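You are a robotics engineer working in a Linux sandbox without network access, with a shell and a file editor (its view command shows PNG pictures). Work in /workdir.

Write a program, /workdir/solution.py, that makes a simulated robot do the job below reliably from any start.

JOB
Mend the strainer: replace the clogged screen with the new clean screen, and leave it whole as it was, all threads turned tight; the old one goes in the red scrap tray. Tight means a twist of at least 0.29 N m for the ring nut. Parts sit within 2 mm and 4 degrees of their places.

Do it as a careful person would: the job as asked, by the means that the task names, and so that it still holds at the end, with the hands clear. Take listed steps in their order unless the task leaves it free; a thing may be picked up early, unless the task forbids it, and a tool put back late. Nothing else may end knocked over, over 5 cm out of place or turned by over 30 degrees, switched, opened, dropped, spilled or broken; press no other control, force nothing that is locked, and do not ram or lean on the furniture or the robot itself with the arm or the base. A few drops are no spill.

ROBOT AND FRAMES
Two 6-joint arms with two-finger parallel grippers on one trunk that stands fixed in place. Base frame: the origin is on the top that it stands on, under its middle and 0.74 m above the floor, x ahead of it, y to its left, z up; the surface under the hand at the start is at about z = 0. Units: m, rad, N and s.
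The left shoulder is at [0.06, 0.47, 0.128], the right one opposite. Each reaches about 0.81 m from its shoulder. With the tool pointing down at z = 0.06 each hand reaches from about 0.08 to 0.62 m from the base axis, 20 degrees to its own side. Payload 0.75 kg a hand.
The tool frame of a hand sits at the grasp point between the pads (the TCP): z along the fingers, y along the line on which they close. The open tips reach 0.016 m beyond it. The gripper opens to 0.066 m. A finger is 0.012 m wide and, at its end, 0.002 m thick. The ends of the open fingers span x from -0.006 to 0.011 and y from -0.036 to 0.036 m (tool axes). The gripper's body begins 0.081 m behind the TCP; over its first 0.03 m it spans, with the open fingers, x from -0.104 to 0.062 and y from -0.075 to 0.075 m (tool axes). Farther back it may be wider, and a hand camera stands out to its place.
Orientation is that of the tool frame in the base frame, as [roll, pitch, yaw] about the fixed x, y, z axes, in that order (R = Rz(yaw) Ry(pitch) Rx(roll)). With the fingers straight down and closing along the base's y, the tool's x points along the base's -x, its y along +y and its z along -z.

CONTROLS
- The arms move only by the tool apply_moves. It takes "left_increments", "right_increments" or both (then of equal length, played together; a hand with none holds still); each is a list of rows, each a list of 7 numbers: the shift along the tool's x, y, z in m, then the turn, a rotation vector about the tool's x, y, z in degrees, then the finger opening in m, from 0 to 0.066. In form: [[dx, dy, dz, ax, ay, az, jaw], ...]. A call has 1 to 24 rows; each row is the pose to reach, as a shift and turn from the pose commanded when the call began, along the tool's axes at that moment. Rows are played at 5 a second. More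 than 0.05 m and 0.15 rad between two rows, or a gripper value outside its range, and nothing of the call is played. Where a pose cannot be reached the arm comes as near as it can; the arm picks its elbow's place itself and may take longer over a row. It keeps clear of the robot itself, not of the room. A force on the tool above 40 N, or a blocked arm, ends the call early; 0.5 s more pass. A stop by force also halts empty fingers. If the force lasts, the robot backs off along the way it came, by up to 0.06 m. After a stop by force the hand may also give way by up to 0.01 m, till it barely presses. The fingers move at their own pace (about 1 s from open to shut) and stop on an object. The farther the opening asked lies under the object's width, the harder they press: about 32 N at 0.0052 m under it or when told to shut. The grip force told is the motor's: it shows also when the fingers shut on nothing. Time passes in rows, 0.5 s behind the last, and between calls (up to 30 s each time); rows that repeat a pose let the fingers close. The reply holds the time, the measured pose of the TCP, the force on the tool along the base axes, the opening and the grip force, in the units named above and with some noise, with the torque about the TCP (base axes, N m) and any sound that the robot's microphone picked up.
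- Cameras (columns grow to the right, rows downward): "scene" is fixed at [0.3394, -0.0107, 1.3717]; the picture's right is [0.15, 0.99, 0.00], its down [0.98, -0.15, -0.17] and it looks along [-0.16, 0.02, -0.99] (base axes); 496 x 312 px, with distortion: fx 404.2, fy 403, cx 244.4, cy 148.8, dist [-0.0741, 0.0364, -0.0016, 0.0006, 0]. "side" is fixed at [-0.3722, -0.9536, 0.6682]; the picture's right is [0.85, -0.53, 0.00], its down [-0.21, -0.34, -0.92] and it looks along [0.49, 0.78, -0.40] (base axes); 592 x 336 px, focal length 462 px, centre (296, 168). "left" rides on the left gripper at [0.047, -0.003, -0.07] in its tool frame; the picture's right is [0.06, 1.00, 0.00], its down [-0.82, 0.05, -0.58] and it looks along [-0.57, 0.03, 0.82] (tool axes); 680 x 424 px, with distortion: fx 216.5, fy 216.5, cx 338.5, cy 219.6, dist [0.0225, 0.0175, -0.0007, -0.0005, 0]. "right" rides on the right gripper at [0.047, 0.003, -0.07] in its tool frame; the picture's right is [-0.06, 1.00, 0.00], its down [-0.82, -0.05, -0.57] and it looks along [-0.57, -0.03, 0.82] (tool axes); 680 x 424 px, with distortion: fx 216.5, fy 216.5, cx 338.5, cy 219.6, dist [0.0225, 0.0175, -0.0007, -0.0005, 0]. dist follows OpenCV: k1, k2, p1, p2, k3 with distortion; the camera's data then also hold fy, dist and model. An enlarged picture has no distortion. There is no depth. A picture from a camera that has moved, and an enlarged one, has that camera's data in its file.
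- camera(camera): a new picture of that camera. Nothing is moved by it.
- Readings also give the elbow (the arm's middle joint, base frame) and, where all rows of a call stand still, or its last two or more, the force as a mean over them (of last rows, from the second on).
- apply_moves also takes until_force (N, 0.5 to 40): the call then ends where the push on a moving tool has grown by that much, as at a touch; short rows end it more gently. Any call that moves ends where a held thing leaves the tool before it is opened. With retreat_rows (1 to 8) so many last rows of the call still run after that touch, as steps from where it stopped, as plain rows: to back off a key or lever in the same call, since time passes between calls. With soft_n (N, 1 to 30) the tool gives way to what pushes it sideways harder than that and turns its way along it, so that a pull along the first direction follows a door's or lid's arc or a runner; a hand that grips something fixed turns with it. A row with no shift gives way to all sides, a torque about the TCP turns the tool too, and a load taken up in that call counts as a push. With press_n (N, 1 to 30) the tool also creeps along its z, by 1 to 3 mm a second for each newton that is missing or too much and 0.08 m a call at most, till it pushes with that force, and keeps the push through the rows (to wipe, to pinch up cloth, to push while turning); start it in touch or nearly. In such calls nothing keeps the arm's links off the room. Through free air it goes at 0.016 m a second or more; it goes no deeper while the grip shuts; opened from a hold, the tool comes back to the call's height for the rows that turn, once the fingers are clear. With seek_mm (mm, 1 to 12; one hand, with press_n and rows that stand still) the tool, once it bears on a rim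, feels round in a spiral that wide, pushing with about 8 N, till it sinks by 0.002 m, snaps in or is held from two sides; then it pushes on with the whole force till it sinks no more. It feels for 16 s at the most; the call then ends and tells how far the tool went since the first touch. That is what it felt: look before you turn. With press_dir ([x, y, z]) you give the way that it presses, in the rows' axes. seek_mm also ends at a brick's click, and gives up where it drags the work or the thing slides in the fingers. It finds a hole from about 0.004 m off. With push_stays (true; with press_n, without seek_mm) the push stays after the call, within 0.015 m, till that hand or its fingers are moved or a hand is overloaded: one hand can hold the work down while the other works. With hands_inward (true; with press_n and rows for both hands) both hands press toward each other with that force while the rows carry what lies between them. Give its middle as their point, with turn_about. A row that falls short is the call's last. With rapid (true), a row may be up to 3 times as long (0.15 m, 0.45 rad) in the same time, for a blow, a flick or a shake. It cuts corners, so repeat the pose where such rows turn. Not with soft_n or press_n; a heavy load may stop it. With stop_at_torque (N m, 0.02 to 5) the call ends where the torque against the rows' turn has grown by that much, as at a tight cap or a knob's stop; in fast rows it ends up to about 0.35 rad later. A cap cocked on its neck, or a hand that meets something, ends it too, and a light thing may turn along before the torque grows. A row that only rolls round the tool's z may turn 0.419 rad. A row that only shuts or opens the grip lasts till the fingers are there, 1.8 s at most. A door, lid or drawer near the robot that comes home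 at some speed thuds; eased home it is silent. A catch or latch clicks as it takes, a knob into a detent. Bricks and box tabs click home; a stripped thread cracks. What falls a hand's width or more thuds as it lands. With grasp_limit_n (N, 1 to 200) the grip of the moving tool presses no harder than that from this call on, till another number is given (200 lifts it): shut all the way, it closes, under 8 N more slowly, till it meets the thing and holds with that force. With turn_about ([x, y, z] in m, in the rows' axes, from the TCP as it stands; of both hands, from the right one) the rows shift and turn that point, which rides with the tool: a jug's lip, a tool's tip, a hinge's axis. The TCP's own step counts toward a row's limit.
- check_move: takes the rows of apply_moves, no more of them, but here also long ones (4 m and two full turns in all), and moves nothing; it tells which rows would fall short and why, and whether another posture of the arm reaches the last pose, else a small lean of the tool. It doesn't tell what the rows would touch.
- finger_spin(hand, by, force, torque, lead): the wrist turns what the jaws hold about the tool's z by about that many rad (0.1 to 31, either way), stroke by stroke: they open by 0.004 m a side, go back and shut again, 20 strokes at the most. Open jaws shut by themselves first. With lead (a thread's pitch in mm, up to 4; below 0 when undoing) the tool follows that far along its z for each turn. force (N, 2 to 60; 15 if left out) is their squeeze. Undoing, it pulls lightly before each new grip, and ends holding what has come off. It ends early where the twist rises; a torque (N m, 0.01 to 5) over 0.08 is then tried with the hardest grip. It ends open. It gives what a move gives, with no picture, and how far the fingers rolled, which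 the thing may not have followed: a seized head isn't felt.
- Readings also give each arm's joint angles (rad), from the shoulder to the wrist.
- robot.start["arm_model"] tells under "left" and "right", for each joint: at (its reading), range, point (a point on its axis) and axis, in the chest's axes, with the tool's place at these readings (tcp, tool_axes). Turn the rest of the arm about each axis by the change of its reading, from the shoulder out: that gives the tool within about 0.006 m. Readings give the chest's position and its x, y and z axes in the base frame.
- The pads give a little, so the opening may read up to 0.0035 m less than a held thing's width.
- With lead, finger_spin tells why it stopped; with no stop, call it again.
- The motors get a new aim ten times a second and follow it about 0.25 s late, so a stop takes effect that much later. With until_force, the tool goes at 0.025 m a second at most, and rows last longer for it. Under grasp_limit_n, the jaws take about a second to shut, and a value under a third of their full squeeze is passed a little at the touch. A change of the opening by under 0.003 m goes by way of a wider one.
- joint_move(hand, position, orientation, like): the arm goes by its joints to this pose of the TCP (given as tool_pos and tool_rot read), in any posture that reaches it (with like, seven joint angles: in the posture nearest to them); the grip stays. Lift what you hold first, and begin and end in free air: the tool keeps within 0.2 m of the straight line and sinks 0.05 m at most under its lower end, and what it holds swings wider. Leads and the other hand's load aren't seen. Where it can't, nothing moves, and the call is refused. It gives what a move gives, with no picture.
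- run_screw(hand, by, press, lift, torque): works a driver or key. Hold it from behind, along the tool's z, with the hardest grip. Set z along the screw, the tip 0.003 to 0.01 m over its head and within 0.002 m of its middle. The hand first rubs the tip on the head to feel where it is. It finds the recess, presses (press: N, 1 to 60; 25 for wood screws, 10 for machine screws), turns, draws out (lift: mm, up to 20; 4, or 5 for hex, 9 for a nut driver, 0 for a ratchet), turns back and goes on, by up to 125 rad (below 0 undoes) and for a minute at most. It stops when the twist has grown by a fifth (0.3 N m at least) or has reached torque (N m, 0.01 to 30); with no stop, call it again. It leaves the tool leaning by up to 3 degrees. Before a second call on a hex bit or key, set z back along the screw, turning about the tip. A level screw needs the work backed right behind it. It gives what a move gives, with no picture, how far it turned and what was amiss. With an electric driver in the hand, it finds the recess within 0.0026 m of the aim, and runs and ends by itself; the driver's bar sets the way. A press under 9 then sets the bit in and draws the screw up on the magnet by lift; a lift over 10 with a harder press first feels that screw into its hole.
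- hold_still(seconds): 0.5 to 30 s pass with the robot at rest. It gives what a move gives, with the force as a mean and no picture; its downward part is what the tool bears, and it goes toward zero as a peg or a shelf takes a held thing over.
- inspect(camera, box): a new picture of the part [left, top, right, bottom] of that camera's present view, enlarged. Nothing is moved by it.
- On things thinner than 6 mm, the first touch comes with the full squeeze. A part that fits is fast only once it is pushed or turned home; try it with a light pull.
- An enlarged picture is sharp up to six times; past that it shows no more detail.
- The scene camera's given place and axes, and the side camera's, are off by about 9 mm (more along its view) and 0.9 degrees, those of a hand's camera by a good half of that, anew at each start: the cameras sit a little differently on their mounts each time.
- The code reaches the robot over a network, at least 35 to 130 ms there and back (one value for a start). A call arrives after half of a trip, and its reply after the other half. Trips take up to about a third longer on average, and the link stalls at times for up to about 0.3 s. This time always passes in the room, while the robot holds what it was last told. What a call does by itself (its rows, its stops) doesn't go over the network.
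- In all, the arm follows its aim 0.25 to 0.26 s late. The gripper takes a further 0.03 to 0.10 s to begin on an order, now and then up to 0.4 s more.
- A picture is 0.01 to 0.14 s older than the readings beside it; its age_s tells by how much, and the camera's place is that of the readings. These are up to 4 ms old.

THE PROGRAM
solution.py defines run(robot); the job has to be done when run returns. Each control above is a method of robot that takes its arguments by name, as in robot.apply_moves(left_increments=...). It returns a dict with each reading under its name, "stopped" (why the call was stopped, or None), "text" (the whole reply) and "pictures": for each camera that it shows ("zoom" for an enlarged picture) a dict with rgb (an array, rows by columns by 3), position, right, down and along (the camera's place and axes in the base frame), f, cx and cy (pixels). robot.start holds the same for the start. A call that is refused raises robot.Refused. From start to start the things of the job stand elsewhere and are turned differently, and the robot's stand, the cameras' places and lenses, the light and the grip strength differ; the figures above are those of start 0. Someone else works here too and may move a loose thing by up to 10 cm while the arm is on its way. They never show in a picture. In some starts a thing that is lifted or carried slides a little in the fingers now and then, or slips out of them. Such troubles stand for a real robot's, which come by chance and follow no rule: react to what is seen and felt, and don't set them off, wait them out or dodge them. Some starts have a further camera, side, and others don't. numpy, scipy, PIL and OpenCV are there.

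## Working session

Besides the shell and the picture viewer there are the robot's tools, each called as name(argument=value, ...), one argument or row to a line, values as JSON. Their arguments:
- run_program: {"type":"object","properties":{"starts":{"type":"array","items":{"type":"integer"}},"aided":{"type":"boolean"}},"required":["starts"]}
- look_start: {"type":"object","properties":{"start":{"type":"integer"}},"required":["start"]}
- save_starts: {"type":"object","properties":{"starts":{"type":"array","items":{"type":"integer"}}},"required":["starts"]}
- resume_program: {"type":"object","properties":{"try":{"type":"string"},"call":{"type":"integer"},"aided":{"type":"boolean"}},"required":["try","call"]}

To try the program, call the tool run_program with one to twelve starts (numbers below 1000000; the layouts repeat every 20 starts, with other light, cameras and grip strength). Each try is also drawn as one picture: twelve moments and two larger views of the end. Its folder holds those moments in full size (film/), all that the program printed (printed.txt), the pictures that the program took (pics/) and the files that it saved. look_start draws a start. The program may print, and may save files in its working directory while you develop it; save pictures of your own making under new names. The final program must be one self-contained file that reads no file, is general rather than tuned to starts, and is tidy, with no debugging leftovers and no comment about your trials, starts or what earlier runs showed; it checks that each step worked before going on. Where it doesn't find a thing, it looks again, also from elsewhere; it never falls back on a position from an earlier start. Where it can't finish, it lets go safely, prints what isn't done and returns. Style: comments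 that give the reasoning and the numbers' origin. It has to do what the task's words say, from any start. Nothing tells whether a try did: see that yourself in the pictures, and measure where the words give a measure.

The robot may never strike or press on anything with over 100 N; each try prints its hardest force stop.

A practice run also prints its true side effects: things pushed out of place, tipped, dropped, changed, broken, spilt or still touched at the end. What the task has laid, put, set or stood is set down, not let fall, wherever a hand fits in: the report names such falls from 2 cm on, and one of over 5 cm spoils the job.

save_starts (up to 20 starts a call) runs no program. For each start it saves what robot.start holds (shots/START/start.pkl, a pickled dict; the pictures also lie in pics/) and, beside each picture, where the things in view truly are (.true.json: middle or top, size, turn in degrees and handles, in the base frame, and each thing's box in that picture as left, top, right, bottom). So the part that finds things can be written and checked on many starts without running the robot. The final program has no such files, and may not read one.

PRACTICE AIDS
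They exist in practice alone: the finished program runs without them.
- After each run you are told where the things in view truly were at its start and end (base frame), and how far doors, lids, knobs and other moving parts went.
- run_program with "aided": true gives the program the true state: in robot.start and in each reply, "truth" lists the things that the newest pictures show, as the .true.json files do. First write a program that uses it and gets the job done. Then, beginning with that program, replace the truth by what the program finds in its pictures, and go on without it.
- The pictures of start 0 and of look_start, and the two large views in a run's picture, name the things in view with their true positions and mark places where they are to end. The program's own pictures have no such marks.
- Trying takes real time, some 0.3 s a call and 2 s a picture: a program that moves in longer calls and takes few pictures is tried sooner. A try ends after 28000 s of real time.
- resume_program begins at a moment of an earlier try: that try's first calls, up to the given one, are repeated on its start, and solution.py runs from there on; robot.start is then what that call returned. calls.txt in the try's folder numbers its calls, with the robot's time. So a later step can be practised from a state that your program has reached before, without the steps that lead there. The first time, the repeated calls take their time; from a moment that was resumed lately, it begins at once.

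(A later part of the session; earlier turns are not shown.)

```bash
cd /workdir; wc -l src/*.py dev.py; cat build.sh
```

```text
  181 src/a_geometry.py
  157 src/b_a_plate.py
  169 src/b_b_parts.py
  245 src/c_arm.py
   69 src/c_room.py
  446 src/d_job.py
   70 dev.py
 1337 total
#!/bin/bash
cd /workdir; cat $(ls src/[a-d]_*.py | LC_ALL=C sort) "$@" > solution.py; python3 -c "import ast;ast.parse(open('solution.py').read())"
```

```bash
cd /workdir; cat src/a_geometry.py src/b_a_plate.py
```

```text
from functools import cached_property

import cv2
import numpy as np
from scipy import ndimage
from scipy.optimize import least_squares
from scipy.spatial.transform import Rotation

MM = 0.001
DEG = np.pi / 180
UP = np.array([0.0, 0.0, 1.0])
FINGERS_DOWN = np.diag([-1.0, 1.0, -1.0])


class Failed(Exception):
    """A step that could not be done; the text says what is missing."""


class Mishap(Failed):
    """A slip, a bump or a miss, after which the step is worth another go."""


# ---------------------------------------------------------------- geometry

def rotation(vector):
    return cv2.Rodrigues(np.asarray(vector, float))[0]


def rotation_vector(matrix):
    return Rotation.from_matrix(matrix).as_rotvec()


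def frame(position=(0, 0, 0), axes=np.eye(3)):
    """A pose as a 4 x 4 matrix."""
    pose = np.eye(4)
    pose[:3, :3], pose[:3, 3] = axes, position
    return pose


def inverse(pose):
    return frame(-pose[:3, :3].T @ pose[:3, 3], pose[:3, :3].T)


def apply(pose, points):
    return np.asarray(points, float) @ pose[:3, :3].T + pose[:3, 3]


def nudged(pose, change):
    """The pose shifted by change[:3] and turned about its own origin by change[3:], in outer axes."""
    return frame(pose[:3, 3] + change[:3], rotation(change[3:]) @ pose[:3, :3])


def difference(goal, pose):
    """The change that nudges pose into goal."""
    return np.r_[goal[:3, 3] - pose[:3, 3], rotation_vector(goal[:3, :3] @ pose[:3, :3].T)]


def raised(pose, height):
    return frame(pose[:3, 3] + height * UP, pose[:3, :3])


def at_height(pose, z):
    return raised(pose, z - pose[2, 3])


def downward(place, z, yaw, pitch=0.0):
    """A tool pose with the fingers down. The camera looks toward the heading yaw; pitch tips the fingers that way."""
    return frame([place[0], place[1], z], rotation(yaw * UP) @ rotation([0, -pitch, 0]) @ FINGERS_DOWN)


def upright(place, z, yaw=0.0):
    return frame([place[0], place[1], z], rotation(yaw * UP))


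def lean(pose):
    """The angle between the pose's z axis and the vertical, whichever end is up."""
    return np.arccos(min(1.0, abs(pose[2, 2])))


def apart(pose, other):
    return norm(pose[:2, 3] - other[:2, 3])


def around(pose, half, heights):
    """The corners of a box about this pose."""
    return apply(pose, [[x, y, z] for x in (-half[0], half[0]) for y in (-half[1], half[1]) for z in heights])


def heading(angle):
    return np.array([np.cos(angle), np.sin(angle)])


def wrapped(angle):
    return (angle + np.pi) % (2 * np.pi) - np.pi


def norm(vectors):
    return np.linalg.norm(vectors, axis=-1)


class View:
    """A picture, its lens and the camera's pose (x right, y down, z along)."""

    def __init__(self, picture, pose=None, bench_colour=None, fingers=()):
        self.picture, self.bench_colour = picture, bench_colour
        self.fingers = fingers              # outlines of what the hand's own fingers cover, in pixels
        self.rgb = np.ascontiguousarray(picture["rgb"])
        self.size = np.array(self.rgb.shape[1::-1])
        self.focal = np.array([picture["f"], picture.get("fy", picture["f"])])
        self.centre = np.array([picture["cx"], picture["cy"]])
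        self.dist = np.array(picture.get("dist", np.zeros(5)), float)
        if pose is None:
            u, _, vt = np.linalg.svd(np.column_stack([picture[k] for k in ("right", "down", "along")]))
            pose = frame(picture["position"], u @ vt)
        self.pose = pose
        self.eye = pose[:3, 3]

    def posed(self, pose):
        return View(self.picture, pose, self.bench_colour, self.fingers)

    def depth(self, points):
        return (np.asarray(points, float) - self.eye) @ self.pose[:3, 2]

    def project(self, points):
        local = (np.asarray(points, float) - self.eye) @ self.pose[:3, :3]
        depth = np.maximum(local[..., 2], 1e-3)
        x, y = local[..., 0] / depth, local[..., 1] / depth
        if self.dist.any():
            k1, k2, p1, p2, k3 = self.dist
            r2 = np.minimum(x * x + y * y, 4.0)     # the lens formula holds only inside the picture
            k = 1 + r2 * (k1 + r2 * (k2 + r2 * k3))
            x, y = (x * k + 2 * p1 * x * y + p2 * (r2 + 2 * x * x),
                    y * k + 2 * p2 * x * y + p1 * (r2 + 2 * y * y))
        return np.stack([x, y], -1) * self.focal + self.centre

    def on_level(self, pixels, z):
        """Where the rays through these pixels meet the height z."""
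        flat = ((np.asarray(pixels, float) - self.centre) / self.focal).reshape(-1, 1, 2)
        flat = cv2.undistortPoints(flat, np.eye(3), self.dist).reshape(-1, 2)
        rays = np.c_[flat, np.ones(len(flat))] @ self.pose[:3, :3].T
        points = self.eye + rays * ((z - self.eye[2]) / np.minimum(rays[:, 2:], -1e-3))
        return points.reshape(np.shape(pixels)[:-1] + (3,))

    def shows(self, pixels, margin=3):
        return np.all((pixels > margin) & (pixels < self.size - 1 - margin), axis=-1)

    def hides(self, pixels):
        covered = [any(cv2.pointPolygonTest(finger, (float(x), float(y)), True) > -3 for finger in self.fingers)
                   for x, y in pixels]
        return np.array(covered) | ~self.shows(pixels)

    @cached_property
    def tints(self):
        """Lightness, redness and blueness as logarithms, all zero for the bench: free of the colour cast."""
        logs = np.log(cv2.GaussianBlur(self.rgb / self.bench_colour, (0, 0), 1) + 0.05).astype(np.float32)
        return logs.mean(2), logs[..., 0] - logs[..., 1], logs[..., 2] - logs[..., 1]

    def grey(self):
        return cv2.cvtColor(self.rgb, cv2.COLOR_RGB2GRAY).astype(np.float32)

    def flattened(self, image, plane, half, step):
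        """The image redrawn on a square grid in the plane's x (rows) and y (columns)."""
        ticks = np.arange(-round(half / step), round(half / step) + 1) * step
        x, y = np.meshgrid(ticks, ticks, indexing="ij")
        pixels = self.project(apply(plane, np.stack([x, y, 0 * x], -1))).astype(np.float32)
        return cv2.remap(image, pixels[..., 0], pixels[..., 1], cv2.INTER_CUBIC,
                         borderMode=cv2.BORDER_REPLICATE), ticks


def sample(image, pixels):
    """The image's values between pixels; any shape of pixels, one or more channels."""
    flat = np.asarray(pixels, np.float32).reshape(-1, 2)
    padded = np.resize(flat, (-(-len(flat) // 256) * 256, 2)).reshape(-1, 256, 2)
    values = cv2.remap(image, padded, None, cv2.INTER_LINEAR, borderMode=cv2.BORDER_REPLICATE)
    return values.reshape((-1,) + image.shape[2:])[:len(flat)].reshape(np.shape(pixels)[:-1] + image.shape[2:])


def peak_shift(before, peak, after):
    """Where a parabola through three samples peaks, from the middle one."""
    return 0.5 * (before - after) / np.minimum(before - 2 * peak + after, -1e-9)


# ---------------------------------------------------------------- the strainer's plate

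# The eight cross-head screws in the plate's frame (origin on the bench under the strainer's axis,
# y along the pipe): four in the corners, four on the pipe clamps. Triangulated from many views.
SCREWS = np.array([[sx * x, sy * y, z] for x, y, z in ((32, 60, 11.3), (16, 42, 34.5))
                   for sx in (-1, 1) for sy in (-1, 1)]) * MM


def high_pass(image, step):
    return image - cv2.GaussianBlur(image, (0, 0), 1.2 * MM / step)


def cross_scores(flat, step, angles):
    """How much each spot of a flattened picture looks like a screw's recess (4.2 x 0.7 mm slots)."""
    half, pad = int(2.8 * MM / step), 30
    fine = np.arange(-4 * half - 1.5, 4 * half + 2) * step / 4
    x, y = np.meshgrid(fine, fine, indexing="ij")
    flat, scores = high_pass(flat, step), []
    for angle in angles:
        a, b = abs(x * np.cos(angle) + y * np.sin(angle)), abs(y * np.cos(angle) - x * np.sin(angle))
        slots = ((np.maximum(a, b) < 2.1 * MM) & (np.minimum(a, b) < 0.35 * MM)).astype(np.float32)
        slots = cv2.resize(slots, None, fx=0.25, fy=0.25, interpolation=cv2.INTER_AREA)
        template = -cv2.GaussianBlur(np.pad(slots, pad), (0, 0), 0.25 * MM / step)
        scores.append(cv2.matchTemplate(flat, high_pass(template, step)[pad:-pad, pad:-pad],
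                                        cv2.TM_CCOEFF_NORMED))
    return np.pad(np.max(scores, axis=0), half)


def search_plate(view, place):
    """The plate's pose as this view has it, searched within 6 cm of place at any turn; or None."""
    step, plane = 0.35 * MM, frame([place[0], place[1], SCREWS[0, 2]])
    flat, ticks = view.flattened(view.grey(), plane, 0.13, step)
    scores = cross_scores(flat, step, np.arange(0, 90, 15) * DEG)
    peaks = np.argwhere((scores == ndimage.maximum_filter(scores, 11)) & (scores > 0.5))
    peaks = peaks[np.argsort(-scores[tuple(peaks.T)])][:30]
    if len(peaks) < 5:
        return None
    seen = (ticks[peaks] + place[:2]) @ [1, 1j]
    # Any two crosses may be two of the corner screws: that fixes place, turn and scale. The clamps'
    # screws stand higher, so on the corner screws' level they show pushed away from the camera.
    model, eye = SCREWS[:, :2] @ [1, 1j], view.eye[:2] @ [1, 1j]
    push = (view.eye[2] - SCREWS[0, 2]) / (view.eye[2] - SCREWS[:, 2])
    a, b = np.nonzero(~np.eye(len(seen), dtype=bool))
    best = (0.0,)
    for i, j in ((0, 1), (0, 2), (0, 3), (1, 2)):
        turn = (seen[a] - seen[b]) / (model[i] - model[j])
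        centre = seen[a] - turn * model[i]
        shown = eye + (centre[:, None] + turn[:, None] * model - eye) * push
        gaps = abs(shown[:, :, None] - seen)
        votes = np.maximum(0, 1 - (gaps.min(2) / (5 * MM)) ** 2).sum(1)
        votes[(abs(abs(turn) - 1) > 0.17) | (abs(centre - place[:2] @ [1, 1j]) > 0.06)] = 0
        k = votes.argmax()
        if votes[k] > best[0]:
            best = (votes[k], gaps[k], centre[k], np.angle(turn[k]))
    if best[0] < 3.8:
        return None
    _, gaps, centre, yaw = best
    found = gaps.min(1) < 5 * MM
    pixels = view.project(apply(plane, np.c_[ticks[peaks[gaps.argmin(1)]], np.zeros(8)]))[found]
    guess = frame([centre.real, centre.imag, 0], rotation(yaw * UP))
    spread = np.r_[[0.02] * 3, [6 * DEG] * 3]
    fit = least_squares(lambda x: np.r_[(view.project(apply(nudged(guess, x), SCREWS[found])) - pixels).ravel(),
                                        x / spread], np.zeros(6), x_scale=spread, loss="soft_l1")
    plate, count = refine_plate(view, nudged(guess, fit.x), spread)
    return plate if count >= 5 else None


def refine_plate(view, plate, spread, reach=3 * MM):
    """The plate's pose refitted to the screws found within reach, and how many of them agree.

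    spread is how far the given pose may be off (m and rad); it settles what few screws leave open.
    """
    step, grey, numbers, pixels = 0.15 * MM, view.grey(), [], []
    for number, screw in enumerate(SCREWS):
        plane = plate @ frame(screw)
        if not view.shows(view.project(plane[:3, 3]), 12):
            continue
        flat, ticks = view.flattened(grey, plane, reach + 2.8 * MM, step)
        scores = cross_scores(flat, step, [0.0])
        i, j = np.unravel_index(scores.argmax(), scores.shape)
        if scores[i, j] > 0.57 and max(abs(ticks[[i, j]])) < reach - step:
            shift = peak_shift(*scores[i - 1:i + 2, j]), peak_shift(*scores[i, j - 1:j + 2])
            numbers.append(number)
            pixels.append(view.project(apply(plane, np.r_[ticks[[i, j]] + step * np.array(shift), 0])))
    numbers, pixels = np.array(numbers, int), np.array(pixels)
    while len(numbers) >= 2:
        def misses(x):
            return view.project(apply(nudged(plate, x), SCREWS[numbers])) - pixels
        fit = least_squares(lambda x: np.r_[misses(x).ravel() / 0.3, x / spread], np.zeros(6),
                            x_scale=spread, loss="soft_l1")
        miss = norm(misses(fit.x))
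        if miss.max() < 1.2:
            return nudged(plate, fit.x), len(numbers)
        numbers, pixels = np.delete(numbers, miss.argmax()), np.delete(pixels, miss.argmax(), 0)
    return plate, 0


# ---------------------------------------------------------------- the fingers

def finger_edges(width, count):
    """Points on the three straight edges that outline each fingertip for the hand's camera.

    In the tool's frame: the end, the far edge and the outer edge, fitted to pictures of the open
    fingers. The second result tells on which side of each edge the background lies.
    """
    edges = np.array([[[7.11, -0.10, 16.0], [0.11, -0.10, 16.09]],
                      [[-2.11, 0.10, 14.09], [-14.02, 3.46, -18.91]],
                      [[12.48, 10.96, -4.0], [9.00, 2.58, 14.0]]]) * MM + [0, width / 2, 0]
    edges = np.concatenate([edges * [1, -1, 1], edges])
    along = np.linspace(0, 1, count)[:, None]
    return edges[:, :1] * (1 - along) + edges[:, 1:] * along, np.repeat([1, -1], 3)


def finger_outlines(view, width):
    """What each finger covers in a picture posed in the tool's frame: the wedge between its edges."""
    wedge = np.array([[8.6, 0, 16], [-1.4, 0, 16], [-22, 5.5, -41], [17.7, 23.5, -31], [5, 60, -40]]) * MM
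    return [cv2.convexHull(view.project((wedge + [0, width / 2, 0]) * [1, side, 1]).astype(np.float32))
            for side in (-1, 1)]


def fit_mount(view, width):
    """The camera's true pose in the tool's frame, from the dark fingers' outline; or None."""
    def outline(pose, count):
        points, sides = finger_edges(width, count)
        pixels = view.posed(pose).project(points)
        run = pixels[:, -1] - pixels[:, 0]
        normals = run[:, ::-1] * [1, -1] * (sides / norm(run))[:, None]
        return points, pixels, normals[:, None]

    # The mount is off by up to 15 mm: try every shift for "brighter outside than inside".
    light = cv2.GaussianBlur(np.log(view.rgb.max(2).astype(np.float32) + 8), (0, 0), 2)
    points, _, normals = outline(view.pose, 6)
    ticks = np.arange(-20, 21) * MM
    shifts = np.stack(np.meshgrid(ticks, ticks, ticks[::2]), -1).reshape(-1, 3)
    pixels = view.project(points - shifts[:, None, None])
    contrast = sample(light, pixels + 5 * normals) - sample(light, pixels - 5 * normals)
    change = np.r_[shifts[np.clip(contrast, -0.4, 0.4).mean((1, 2)).argmax()], 0, 0, 0]

    grey, spread = view.grey(), np.r_[[10 * MM] * 3, [0.3 * DEG] * 3]
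    for reach in (12, 4, 3):
        _, pixels, normals = outline(nudged(view.pose, change), 14)
        steps = np.arange(-reach, reach + 0.1, 0.25)
        slope = ndimage.gaussian_filter1d(sample(grey, pixels[:, :, None] + steps[:, None] * normals[:, None]),
                                          4, order=1)
        seen = pixels + steps[slope.argmax(2)][..., None] * normals
        clear = (slope.max(2) > 0.4) & view.shows(seen)

        def misses(x):
            _, lines, across = outline(nudged(view.pose, x), 2)
            return ((seen - lines[:, :1]) * across).sum(2)[clear]
        change = least_squares(lambda x: np.r_[misses(x) / 0.5, x / spread], change, x_scale=spread,
                               loss="cauchy").x
    good = np.zeros_like(clear)
    good[clear] = abs(misses(change)) < 0.8
    return nudged(view.pose, change) if good.mean() > 0.7 and good.mean(1).min() > 0.25 else None
```

```bash
cd /workdir; cat src/b_b_parts.py
```

```text
# ---------------------------------------------------------------- the bench and the loose things

DIRECTIONS = heading(np.arange(48) * 7.5 * DEG)


def near_bench(view):
    """The pixels of the stretch of bench just in front of the robot, which is mostly bare."""
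    x, y = np.meshgrid(np.arange(-0.1, 0.22, 0.005), np.arange(-0.33, 0.33, 0.005))
    pixels = view.project(np.stack([x, y, 0 * x], -1))
    return pixels[view.shows(pixels)].round().astype(int)


def bench_colour(view):
    columns, rows = near_bench(view).T
    return np.median(view.rgb[rows, columns], axis=0) + 1.0


def bare_bench(view):
    """A mask of the bench: the smooth, colourless area that runs on from the robot's foot."""
    light, red, blue = view.tints
    slope = np.hypot(cv2.Sobel(light, -1, 1, 0), cv2.Sobel(light, -1, 0, 1)) / 8
    plain = (slope < 0.02) & (abs(red) < 0.08) & (abs(blue) < 0.1) & (light > -0.55) & (light < 0.4)
    count, labels = cv2.connectedComponents(cv2.erode(plain.astype(np.uint8), np.ones((3, 3))), connectivity=4)
    columns, rows = near_bench(view).T
    votes = np.bincount(labels[rows, columns], minlength=count)
    votes[0] = 0
    return (votes > max(100, 0.2 * votes.max()))[labels].astype(np.float32)


# How strongly each pixel has a thing's colour; 1 is about halfway from grey to the full colour.
def yellow(view):
    _, red, blue = view.tints
    return -blue / 0.65 * (abs(red) < -0.27 * blue)


def brown(view):
    light, red, blue = view.tints
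    return (red - blue) / 0.27 * (red > 0.1 * blue) * (red < -1.3 * blue) * (blue > -0.75) * (light < -0.05)


def royal_blue(view):
    _, red, blue = view.tints
    # Seen through the bowl the nut keeps a third of its colour, so the edge goes by the colour nearby.
    return blue / np.maximum(0.45 * cv2.dilate(blue, np.ones((13, 13))), 0.115) * (red < -0.3 * blue)


def scarlet(view):
    _, red, blue = view.tints
    return red / 0.6 * (blue > -0.4 * red)


def cylinder(radius, length):
    ring = radius * heading(np.arange(60) * 6 * DEG).T
    return np.vstack([np.c_[ring, np.full(60, z)] for z in (-length / 2, length / 2)])


class Thing:
    """A loose thing, known by its colour and by the points that span its outline about its middle."""

    def __init__(self, name, colour, points, width=None, grip=0.0, sink=0.0):
        self.name, self.colour, self.points = name, colour, points
        self.radius, self.half = norm(points[:, :2]).max(), points[:, 2].max()
        self.width = width          # what the jaws read on it
        self.grip = grip            # how far above the middle it is gripped
        self.sink = sink            # how far the coloured part sinks on the gripped part when lifted

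    def rests(self, place):
        """The ways it can rest on the bench at place, as first guesses for a fit."""
        turns = np.arange(0, 180, 45) * DEG
        if self.width is None:
            return [upright(place, self.half, yaw) for yaw in turns]
        poses = [upright(place, self.half)]
        if self.half > self.radius:
            poses += [upright(place, self.radius, yaw) @ frame(axes=rotation([0, np.pi / 2, 0])) for yaw in turns]
        return poses


# Sizes as measured on the parts. The clear bowl is hard to see, so it goes by the blue nut that
# hangs on its flange: the two are carried together as the cover, gripped 12 mm under the bowl's top.
CLEAN = Thing("clean screen", yellow, cylinder(16 * MM, 56 * MM), width=31 * MM, grip=6 * MM)
CLOGGED = Thing("clogged screen", brown, cylinder(16 * MM, 56 * MM), width=31 * MM, grip=6 * MM)
COVER = Thing("bowl with its nut", royal_blue, cylinder(29.5 * MM, 18 * MM), width=43 * MM, grip=42 * MM,
              sink=5 * MM)
TRAY = Thing("scrap tray", scarlet, around(frame(), (65 * MM, 55 * MM), (-17.5 * MM, 17.5 * MM)))

# How far a pose may be off in a fit (m and rad) for a thing that rests somewhere on the bench.
RESTING = np.r_[0.05, 0.05, 1.5 * MM, 0.7 * DEG, 0.7 * DEG, 1.0]


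def patches(view, thing, least, gap):
    """The outer points of each patch of the thing's colour, largest first; gap pixels are bridged."""
    mask = cv2.morphologyEx((thing.colour(view) > least).astype(np.uint8), cv2.MORPH_OPEN, np.ones((2, 2)))
    count, labels = cv2.connectedComponents(cv2.dilate(mask, np.ones((gap, gap))))
    labels *= mask
    areas = np.bincount(labels.ravel(), minlength=count)
    return [cv2.convexHull(np.argwhere(labels == k)[:, ::-1].astype(np.float32))[:, 0]
            for k in 1 + np.argsort(-areas[1:])[:20] if areas[k] >= 6]


def candidates(view, thing):
    """Places in a whole picture where the thing may be, best first.

    The leaflet shows the same parts in print, so a patch counts by how much bench lies around it.
    """
    bench, found = bare_bench(view), []
    for hull in patches(view, thing, 0.55, 5):
        middle, reach = cv2.minEnclosingCircle(hull)
        place = view.on_level(middle, 0.035)
        size = reach * view.depth(place) / view.focal[0] / np.hypot(thing.radius, thing.half)
        pixels = view.project(place * [1, 1, 0] + np.c_[DIRECTIONS.T, np.zeros(48)] * (thing.radius + 0.05))
        share = (sample(bench, pixels) * view.shows(pixels)).mean()
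        if 0.25 < size < 1.8 and share > 0.08 and norm(place[:2] - [0.15, 0]) < 0.55:
            found.append((share * min(size, 0.7), place[:2]))
    return [place for _, place in sorted(found, key=lambda entry: -entry[0])]


def fit_outline(view, hull, points, pose, spread):
    """The pose at which the points span this convex outline, and how badly they do (0 to 1).

    The outline is compared by how far it extends in each of 48 directions, which needs no
    matching of points. Directions that end behind a finger or outside the picture are left out.
    """
    seen, scale = (hull @ DIRECTIONS).max(0) + 0.5, view.depth(pose[:3, 3]) / view.focal[0]
    fine, change = max(0.5 * MM, 1.2 * scale), np.zeros(6)
    for tolerance in (8 * fine, 2.5 * fine, fine):
        pixels = view.project(apply(nudged(pose, change), points))
        usable = ~view.hides(pixels[(pixels @ DIRECTIONS).argmax(0)])

        def misses(x):
            extents = (view.project(apply(nudged(pose, x), points)) @ DIRECTIONS).max(0)
            return (extents - seen)[usable] * scale / tolerance
        change = least_squares(lambda x: np.r_[np.arctan(misses(x)) * tolerance / fine, x / spread], change,
                               x_scale=spread, max_nfev=25).x
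    if usable.sum() < 14 or abs(change / spread).max() > 5:
        return pose, 1.0
    return nudged(pose, change), np.minimum(misses(change) ** 2 / 4, 1).mean() + 0.01 * norm(change / spread)


def track(view, thing, points, pose, spread, reach):
    """Refit a thing that is known to within reach (m). Gives its pose and the badness of the fit."""
    scale = view.depth(pose[:3, 3]) / view.focal[0]
    for margin in (reach, 2.5 * MM):
        outline = cv2.convexHull(np.clip(view.project(apply(pose, points)), -5000, 5000).astype(np.int32))
        near = cv2.fillConvexPoly(np.zeros(view.rgb.shape[:2], np.uint8), outline, 1)
        cv2.polylines(near, [outline], True, 1, max(1, int(2 * margin / scale)))
        mask = cv2.morphologyEx((thing.colour(view) > 1).astype(np.uint8) * near, cv2.MORPH_OPEN, np.ones((3, 3)))
        count, labels, stats, _ = cv2.connectedComponentsWithStats(mask)
        areas = np.r_[0, stats[1:, cv2.CC_STAT_AREA]]
        if areas.max() * scale ** 2 < (8 * MM) ** 2:
            return pose, 1.0
        hull = cv2.convexHull(np.argwhere((areas > 0.04 * areas.max())[labels])[:, ::-1].astype(np.float32))[:, 0]
        pose, badness = fit_outline(view, hull, points, pose, spread)
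    return pose, badness


def recognise(view, thing, near):
    """The pose of the thing if this picture shows it resting on the bench near that place, else None."""
    fits = []
    for hull in patches(view, thing, 1.0, 7)[:5]:
        middle, reach = cv2.minEnclosingCircle(hull)
        place = view.on_level(middle, thing.half)
        if 0.6 < reach * view.depth(place) / view.focal[0] / thing.radius < 3.2 and norm(place[:2] - near) < 0.06:
            fits += [fit_outline(view, hull, thing.points, pose, RESTING) for pose in thing.rests(place)]
    if not fits:
        return None
    pose, badness = track(view, thing, thing.points, min(fits, key=lambda fit: fit[1])[0], RESTING, 5 * MM)
    return pose if badness < 0.45 else None
```

```bash
cd /workdir; cat src/c_arm.py src/c_room.py
```

```text
# ---------------------------------------------------------------- the arms

OPEN = 0.066
# Half the band within which friction holds each joint still while its command changes (rad),
# measured by stepping the command to and fro.
FRICTION_BAND = np.array([2.7, 18.0, 7.5, 2.0, 4.5, 3.5]) * 1e-3
# How far the joints' zeros (rad) and the arm's foot (m) are usually off their readings.
CALIBRATION_SPREAD = np.r_[np.array([0.7, 0.5, 0.6, 2.0, 2.0, 2.0]) * DEG, 7 * MM, 4 * MM, 4 * MM]


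class Arm:
    """One arm, moved in true poses: readings are corrected by what its camera saw of the plate."""

    def __init__(self, robot, side):
        self.robot, self.side = robot, side
        start = robot.start
        model = start["arm_model"][side]
        used = [i for i, axis in enumerate(model["axis"]) if any(axis)]
        chest = frame(start["chest position"], np.array(start["chest axes"]).T)
        self.axes = np.array(model["axis"])[used] @ chest[:3, :3].T
        self.axes /= norm(self.axes)[:, None]
        self.pivots = apply(chest, np.array(model["point"])[used])
        self.shoulder = self.pivots[1]
        self.zero = np.array(model["at"])[used]
        self.limits = np.array(model["range"])[used]
        u, _, vt = np.linalg.svd(np.array(model["tool_axes"]).T)
        self.home = chest @ frame(model["tcp"], u @ vt)
        self.hand_length = norm(self.home[:3, 3] - self.pivots[4])
        self.rest = downward([0.2, np.sign(self.shoulder[1]) * 0.3], 0.3, 0.0)
        self.used = used
        self.q = np.array(start[side + "_joint angles"])[used]
        self.calibration = np.zeros(9)      # joint zeros and the foot's shift
        self.sightings = []                 # joint readings with the tool's true pose at them
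        self.touch_up = np.eye(4)           # what the last sighting added to the calibration
        self.jaw = OPEN
        self.read(start)
        self.aim = self.q                   # the joint angles that the last move aimed at
        self.bench_colour = None
        self.load, self.held = None, None   # the thing in the fingers, and its pose in the tool's frame
        self.lens = View(start["pictures"][side])
        self.told_mount = inverse(self.forward(self.q)[0]) @ self.lens.pose
        self.mount = self.told_mount

    # -- kinematics

    def forward(self, q):
        """The tool's pose at these joint angles, and its Jacobian."""
        pose, axes, pivots = np.eye(4), [], []
        for axis, pivot, angle in zip(self.axes, self.pivots, q - self.zero):
            axes.append(pose[:3, :3] @ axis)
            pivots.append(apply(pose, pivot))
            turn = rotation(axis * angle)
            pose = pose @ frame(pivot - turn @ pivot, turn)
        pose = pose @ self.home
        return pose, np.c_[np.cross(axes, pose[:3, 3] - np.array(pivots)), axes].T

    def solve(self, goal, q):
        """Joint angles near q for this pose, or None."""
        for _ in range(30):
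            pose, jacobian = self.forward(q)
            miss = difference(goal, pose)
            if abs(miss).max() < 1e-6:
                return q
            step = np.linalg.solve(jacobian.T @ jacobian + 1e-7 * np.eye(6), jacobian.T @ miss)
            q = q + step * min(1, 0.4 / abs(step).max())
        return None

    def modelled(self, q, calibration):
        return frame(calibration[6:]) @ self.forward(q + calibration[:6])[0]

    def pose_at(self, q):
        return self.touch_up @ self.modelled(q, self.calibration)

    @property
    def pose(self):
        return self.pose_at(self.q)

    def joints_for(self, goal, near):
        """The readings at which the tool truly is at goal, or None if it cannot be there."""
        offsets = self.calibration[:6]
        q = self.solve(frame(-self.calibration[6:]) @ inverse(self.touch_up) @ goal, near + offsets)
        if q is None:
            return None
        q = q - offsets
        return q if np.all((q > self.limits[:, 0] + 0.05) & (q < self.limits[:, 1] - 0.05)) else None

    def posture(self, goal):
        """Joint angles for goal with the elbow up and bent, as at the start; None if out of reach."""
        wrist = apply(goal, [0, 0, -self.hand_length]) - self.shoulder
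        if norm(wrist) > 0.588 or norm(wrist[:2]) < 0.15:       # the stretched arm spans 0.606 m
            return None
        q, ahead = self.zero.copy(), self.home[:3, 3] - self.shoulder
        q[0] += self.axes[0, 2] * wrapped(np.arctan2(wrist[1], wrist[0]) - np.arctan2(ahead[1], ahead[0]))
        turn = self.forward(q)[0][:3, :3].T @ goal[:3, :3]
        roll = np.sign(self.axes[5] @ self.home[:3, 2]) * np.arctan2(-turn[0, 1], turn[1, 1])
        q[5] = wrapped(q[5] + roll)
        q = self.joints_for(goal, q)
        return q if q is not None and q[4] > 0.25 and abs(q[5]) < 2.8 else None

    def lookout(self, place, z, yaw):
        """The pose over place, drawn toward the shoulder as far as the reach demands."""
        inward = (self.shoulder[:2] - place) / norm(self.shoulder[:2] - place)
        for back in np.arange(0, 0.4, 0.01):
            pose = downward(place + back * inward, z, yaw)
            if self.posture(pose) is not None:
                return pose
        raise Failed(f"the {self.side} arm cannot look at {place.round(3)}")

    def bearing(self, place):
        """The heading from the shoulder to place."""
        return np.arctan2(*(place[:2] - self.shoulder[:2])[::-1])

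    # -- readings and pictures

    def read(self, reply):
        self.reply = reply
        self.width = reply[self.side + "_gripper_width"]
        told = frame(reply[self.side + "_tool_pos"],
                     Rotation.from_euler("xyz", reply[self.side + "_tool_rot"]).as_matrix())
        self.q = self.solve(told, np.array(reply[self.side + "_joint angles"])[self.used])

    def picture(self, points=None):
        """A picture of the hand's camera at its true pose; enlarged on these points, if given."""
        if points is None:
            picture = self.robot.camera(camera=self.side)["pictures"][self.side]
        else:
            picture = enlarged(self.robot, self.side, self.lens.posed(self.pose @ self.mount), points)
        self.q = self.solve(View(picture).pose @ inverse(self.told_mount), self.q)
        fingers = finger_outlines(View(picture, self.mount), self.width)
        return View(picture, self.pose @ self.mount, self.bench_colour, fingers)

    def calibrate_mount(self):
        corners = [[x, y, z] for x, z in ((0.022, 0.016), (-0.02, -0.015)) for y in (-0.056, 0.056)]
        view = self.picture(apply(self.pose, corners))
        mount = fit_mount(view.posed(self.told_mount), self.jaw)
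        if mount is not None:
            self.mount = mount
        return mount is not None

    def calibrate(self, plate, plate_is_known):
        """Fit the joints' zeros to the sightings; the plate's place and turn too, if still open."""
        def placed(x):
            return plate if plate_is_known else nudged(plate, np.r_[x[9:11], 0, 0, 0, x[11]])

        def misses(x):
            poses = [difference(placed(x) @ tool, self.modelled(q, x[:9])) for q, tool in self.sightings]
            return np.r_[(np.array(poses) / np.r_[[0.5 * MM] * 3, [0.15 * DEG] * 3]).ravel(), x / spread]
        spread = np.r_[CALIBRATION_SPREAD, 0.1, 0.1, 1.0]
        x = least_squares(misses, np.r_[self.calibration, 0, 0, 0], x_scale=spread).x
        self.calibration, self.touch_up = x[:9], np.eye(4)
        return placed(x)

    def sight(self, plate, points):
        """Correct the pose by a picture of the plate's screws, which also shows these points."""
        view = self.picture(np.vstack([around(plate, (0.04, 0.068), (0.01, 0.035)), points]))
        seen, count = refine_plate(view, plate, np.r_[[2 * MM] * 3, [0.4 * DEG] * 3], 5 * MM)
        if count >= 3:
            self.touch_up = plate @ inverse(seen) @ self.touch_up
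        return view.posed(self.pose @ self.mount)

    # -- motion

    def play(self, path, blind=False, band=FRICTION_BAND, **options):
        """Go through these joint angles. Gives why the robot stopped early, or None.

        Each joint's command leads by the friction band the way it turns, and ends in the band's
        middle, where the joint does not creep. Rows count from the last command, which no reading
        tells. In free air it is taken to lie at the joints, which corrects any sag. In touch that
        would add up to ever more force, so a blind move counts from where the last one aimed.
        """
        aim, lead = self.aim if blind else self.q, np.zeros(6)
        commands = [self.forward(aim)[0]]
        for q in path:
            turning = abs(q - aim) > 0.8e-3
            aim, lead = np.where(turning, q, aim), np.where(turning, np.sign(q - aim) * band, lead)
            last = commands[-1]
            step = difference(self.forward(aim + lead)[0], last)
            count = int(max(norm(step[:3]) / 0.045, norm(step[3:]) / 0.14)) + 1     # a row's limits
            commands += [nudged(last, step * (k + 1) / count) for k in range(count)]
        commands += [commands[-1], self.forward(aim)[0]]
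        for first in range(0, len(commands) - 1, 24):
            shifts = [inverse(commands[first]) @ pose for pose in commands[first + 1:first + 25]]
            rows = [[*shift[:3, 3].tolist(), *(rotation_vector(shift[:3, :3]) / DEG).tolist(), self.jaw]
                    for shift in shifts]
            self.read(self.robot.apply_moves(**{self.side + "_increments": rows}, **options))
            if self.reply["stopped"]:
                self.aim = self.q
                return self.reply["stopped"]
        self.aim = aim
        return None

    @property
    def aimed(self):
        return self.pose_at(self.aim)

    def line(self, q, goal, pace=0.025, turn_pace=0.1):
        """Joint angles from q straight to goal, by at most pace (m) and turn_pace (rad) a row."""
        start, path = self.pose_at(q), [q]
        change = difference(goal, start)
        count = int(max(norm(change[:3]) / pace, norm(change[3:]) / turn_pace)) + 1
        for k in range(1, count + 1):
            path.append(self.joints_for(nudged(start, change * k / count), path[-1]))
            if path[-1] is None:
                raise Failed(f"the {self.side} arm cannot reach {goal[:3, 3].round(3)}")
        return path[1:]

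    def sweep(self, q, end):
        """Joint angles evenly from q to end: unlike a line, this never winds the wrist past its stop."""
        count = int(max(norm(self.pose_at(end)[:3, 3] - self.pose_at(q)[:3, 3]) / 0.025,
                        abs(end - q).max() / 0.11)) + 1
        return [q + (end - q) * (k + 1) / count for k in range(count)]

    def go(self, path, **options):
        stop = self.play(path, **options)
        if stop:
            raise Mishap(f"the {self.side} arm was stopped: {stop}")

    def move(self, goal, pace=0.025, blind=False):
        self.go(self.line(self.aim if blind else self.q, goal, pace), blind=blind)

    def settle(self, goal, within=0.7 * MM, lever=0.0, pace=0.012):
        """Go to goal and correct what friction leaves, judged at the point lever beyond the TCP."""
        for _ in range(4):
            miss = apply(goal, [0, 0, lever]) - apply(self.pose, [0, 0, lever])
            turn = norm(difference(goal, self.pose)[3:])
            if norm(miss[:2]) < within and abs(miss[2]) < 2 * within and turn < within / MM * 1.5 * DEG:
                return
            self.move(goal, pace)

    def relax(self):
        """Take back whatever the command lies beyond the thing that the hand touches."""
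        self.play([self.q], blind=True, band=0.0)

    def set_jaw(self, width, **options):
        self.jaw = float(width)
        self.play([self.aim] * 2, blind=True, **options)


def enlarged(robot, camera, view, points):
    """A new picture of the part of this camera's view that holds the points."""
    pixels = view.project(points)
    low = np.clip(pixels.min(0), 0, view.size - 30)
    high = np.clip(pixels.max(0), low + 30, view.size)
    return robot.inspect(camera=camera, box=[int(v) for v in (*low, *high)])["pictures"]["zoom"]


# ---------------------------------------------------------------- free space

# Points on the outside of the hand's body (tool frame), from the robot's description.
BODY = np.array([[x, side * y, z] for x, y in ((62, 30), (40, 75), (-40, 75), (-104, 30))
                 for side in (-1, 1) for z in (-81, -125)]) * MM


def finger_points(width):
    """Points on the outer faces of the two fingers, which flare toward the body."""
    return np.array([[3 * MM, side * (width / 2 + y * MM), z * MM]
                     for y, z in ((2, 14), (11, -5), (25, -35), (40, -60)) for side in (-1, 1)])


class Room:
    """What stands on the bench. All counts as solid until a camera has seen bare bench through it."""

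    STEP = 0.01
    CORNER = np.array([-0.2, -0.6, 0.0])

    def __init__(self):
        self.cells = self.CORNER + self.STEP * np.stack(np.mgrid[:90, :120, :32], -1)
        self.solid = self.cells[..., 2] < 0.275         # nothing on the bench is higher than the leaflet
        self.posts = {}                                 # known things, as posts: x, y, radius, height
        self.field = None

    def carve(self, view):
        pixels = view.project(self.cells)
        clear = view.shows(pixels) & (view.depth(self.cells) > 0.05) & (sample(bare_bench(view), pixels) > 0.9)
        self.solid &= ~np.logical_or.accumulate(clear, axis=2)
        self.field = None

    def note(self, name, pose, posts):
        """Replace what the cameras left standing there by the thing's known shape."""
        self.posts[name] = np.array([[*apply(pose, offset)[:2], radius, height] for offset, radius, height in posts])
        for x, y, radius, _ in self.posts[name]:
            self.solid[norm(self.cells[:, :, 0, :2] - [x, y]) < radius + 0.02] = False
        self.field = None

    def note_thing(self, thing, pose):
        if thing is TRAY:
            posts = [([x, y, 0], 0.04, 0.035) for x in (-0.035, 0.035) for y in (-0.025, 0.025)]
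        elif lean(pose) < 45 * DEG:
            posts = [([0, 0, 0], thing.radius, 0.058)]
        else:
            posts = [([0, 0, z], thing.radius, 2 * thing.radius) for z in (-0.02, 0, 0.02)]
        self.note(thing.name, pose, posts)

    def clearance(self, points, without=()):
        """How far the points are from the nearest obstacle; negative inside one."""
        if self.field is None:
            inside, outside = map(ndimage.distance_transform_edt, (self.solid, ~self.solid))
            self.field = self.STEP * np.where(self.solid, 0.5 - inside, outside - 0.5)
        index = np.moveaxis((points - self.CORNER) / self.STEP, -1, 0)
        gaps = ndimage.map_coordinates(self.field, index, order=1, mode="nearest")
        for x, y, radius, height in [post for name in self.posts if name not in without for post in self.posts[name]]:
            beside, above = norm(points[..., :2] - [x, y]) - radius, points[..., 2] - height
            gaps = np.minimum(gaps, np.where((beside > 0) & (above > 0), np.hypot(beside, above),
                                             np.maximum(beside, above)))
        return gaps

    def crowding(self, poses, slim, without=(), floor=-1.0):
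        """A cost for each tool pose: how far the body and the slim points (fingers, load) cut into their margins."""
        margins = np.r_[np.full(len(BODY), 0.03), np.full(len(slim), 0.018)]
        floors = np.r_[np.zeros(len(BODY)), np.full(len(slim), floor)]
        points = np.array([apply(pose, np.vstack([BODY, slim])) for pose in poses])
        gaps = np.minimum(self.clearance(points, without), points[..., 2] - floors)
        return (np.maximum(0, 1 - gaps / margins) ** 2).sum(1)
```

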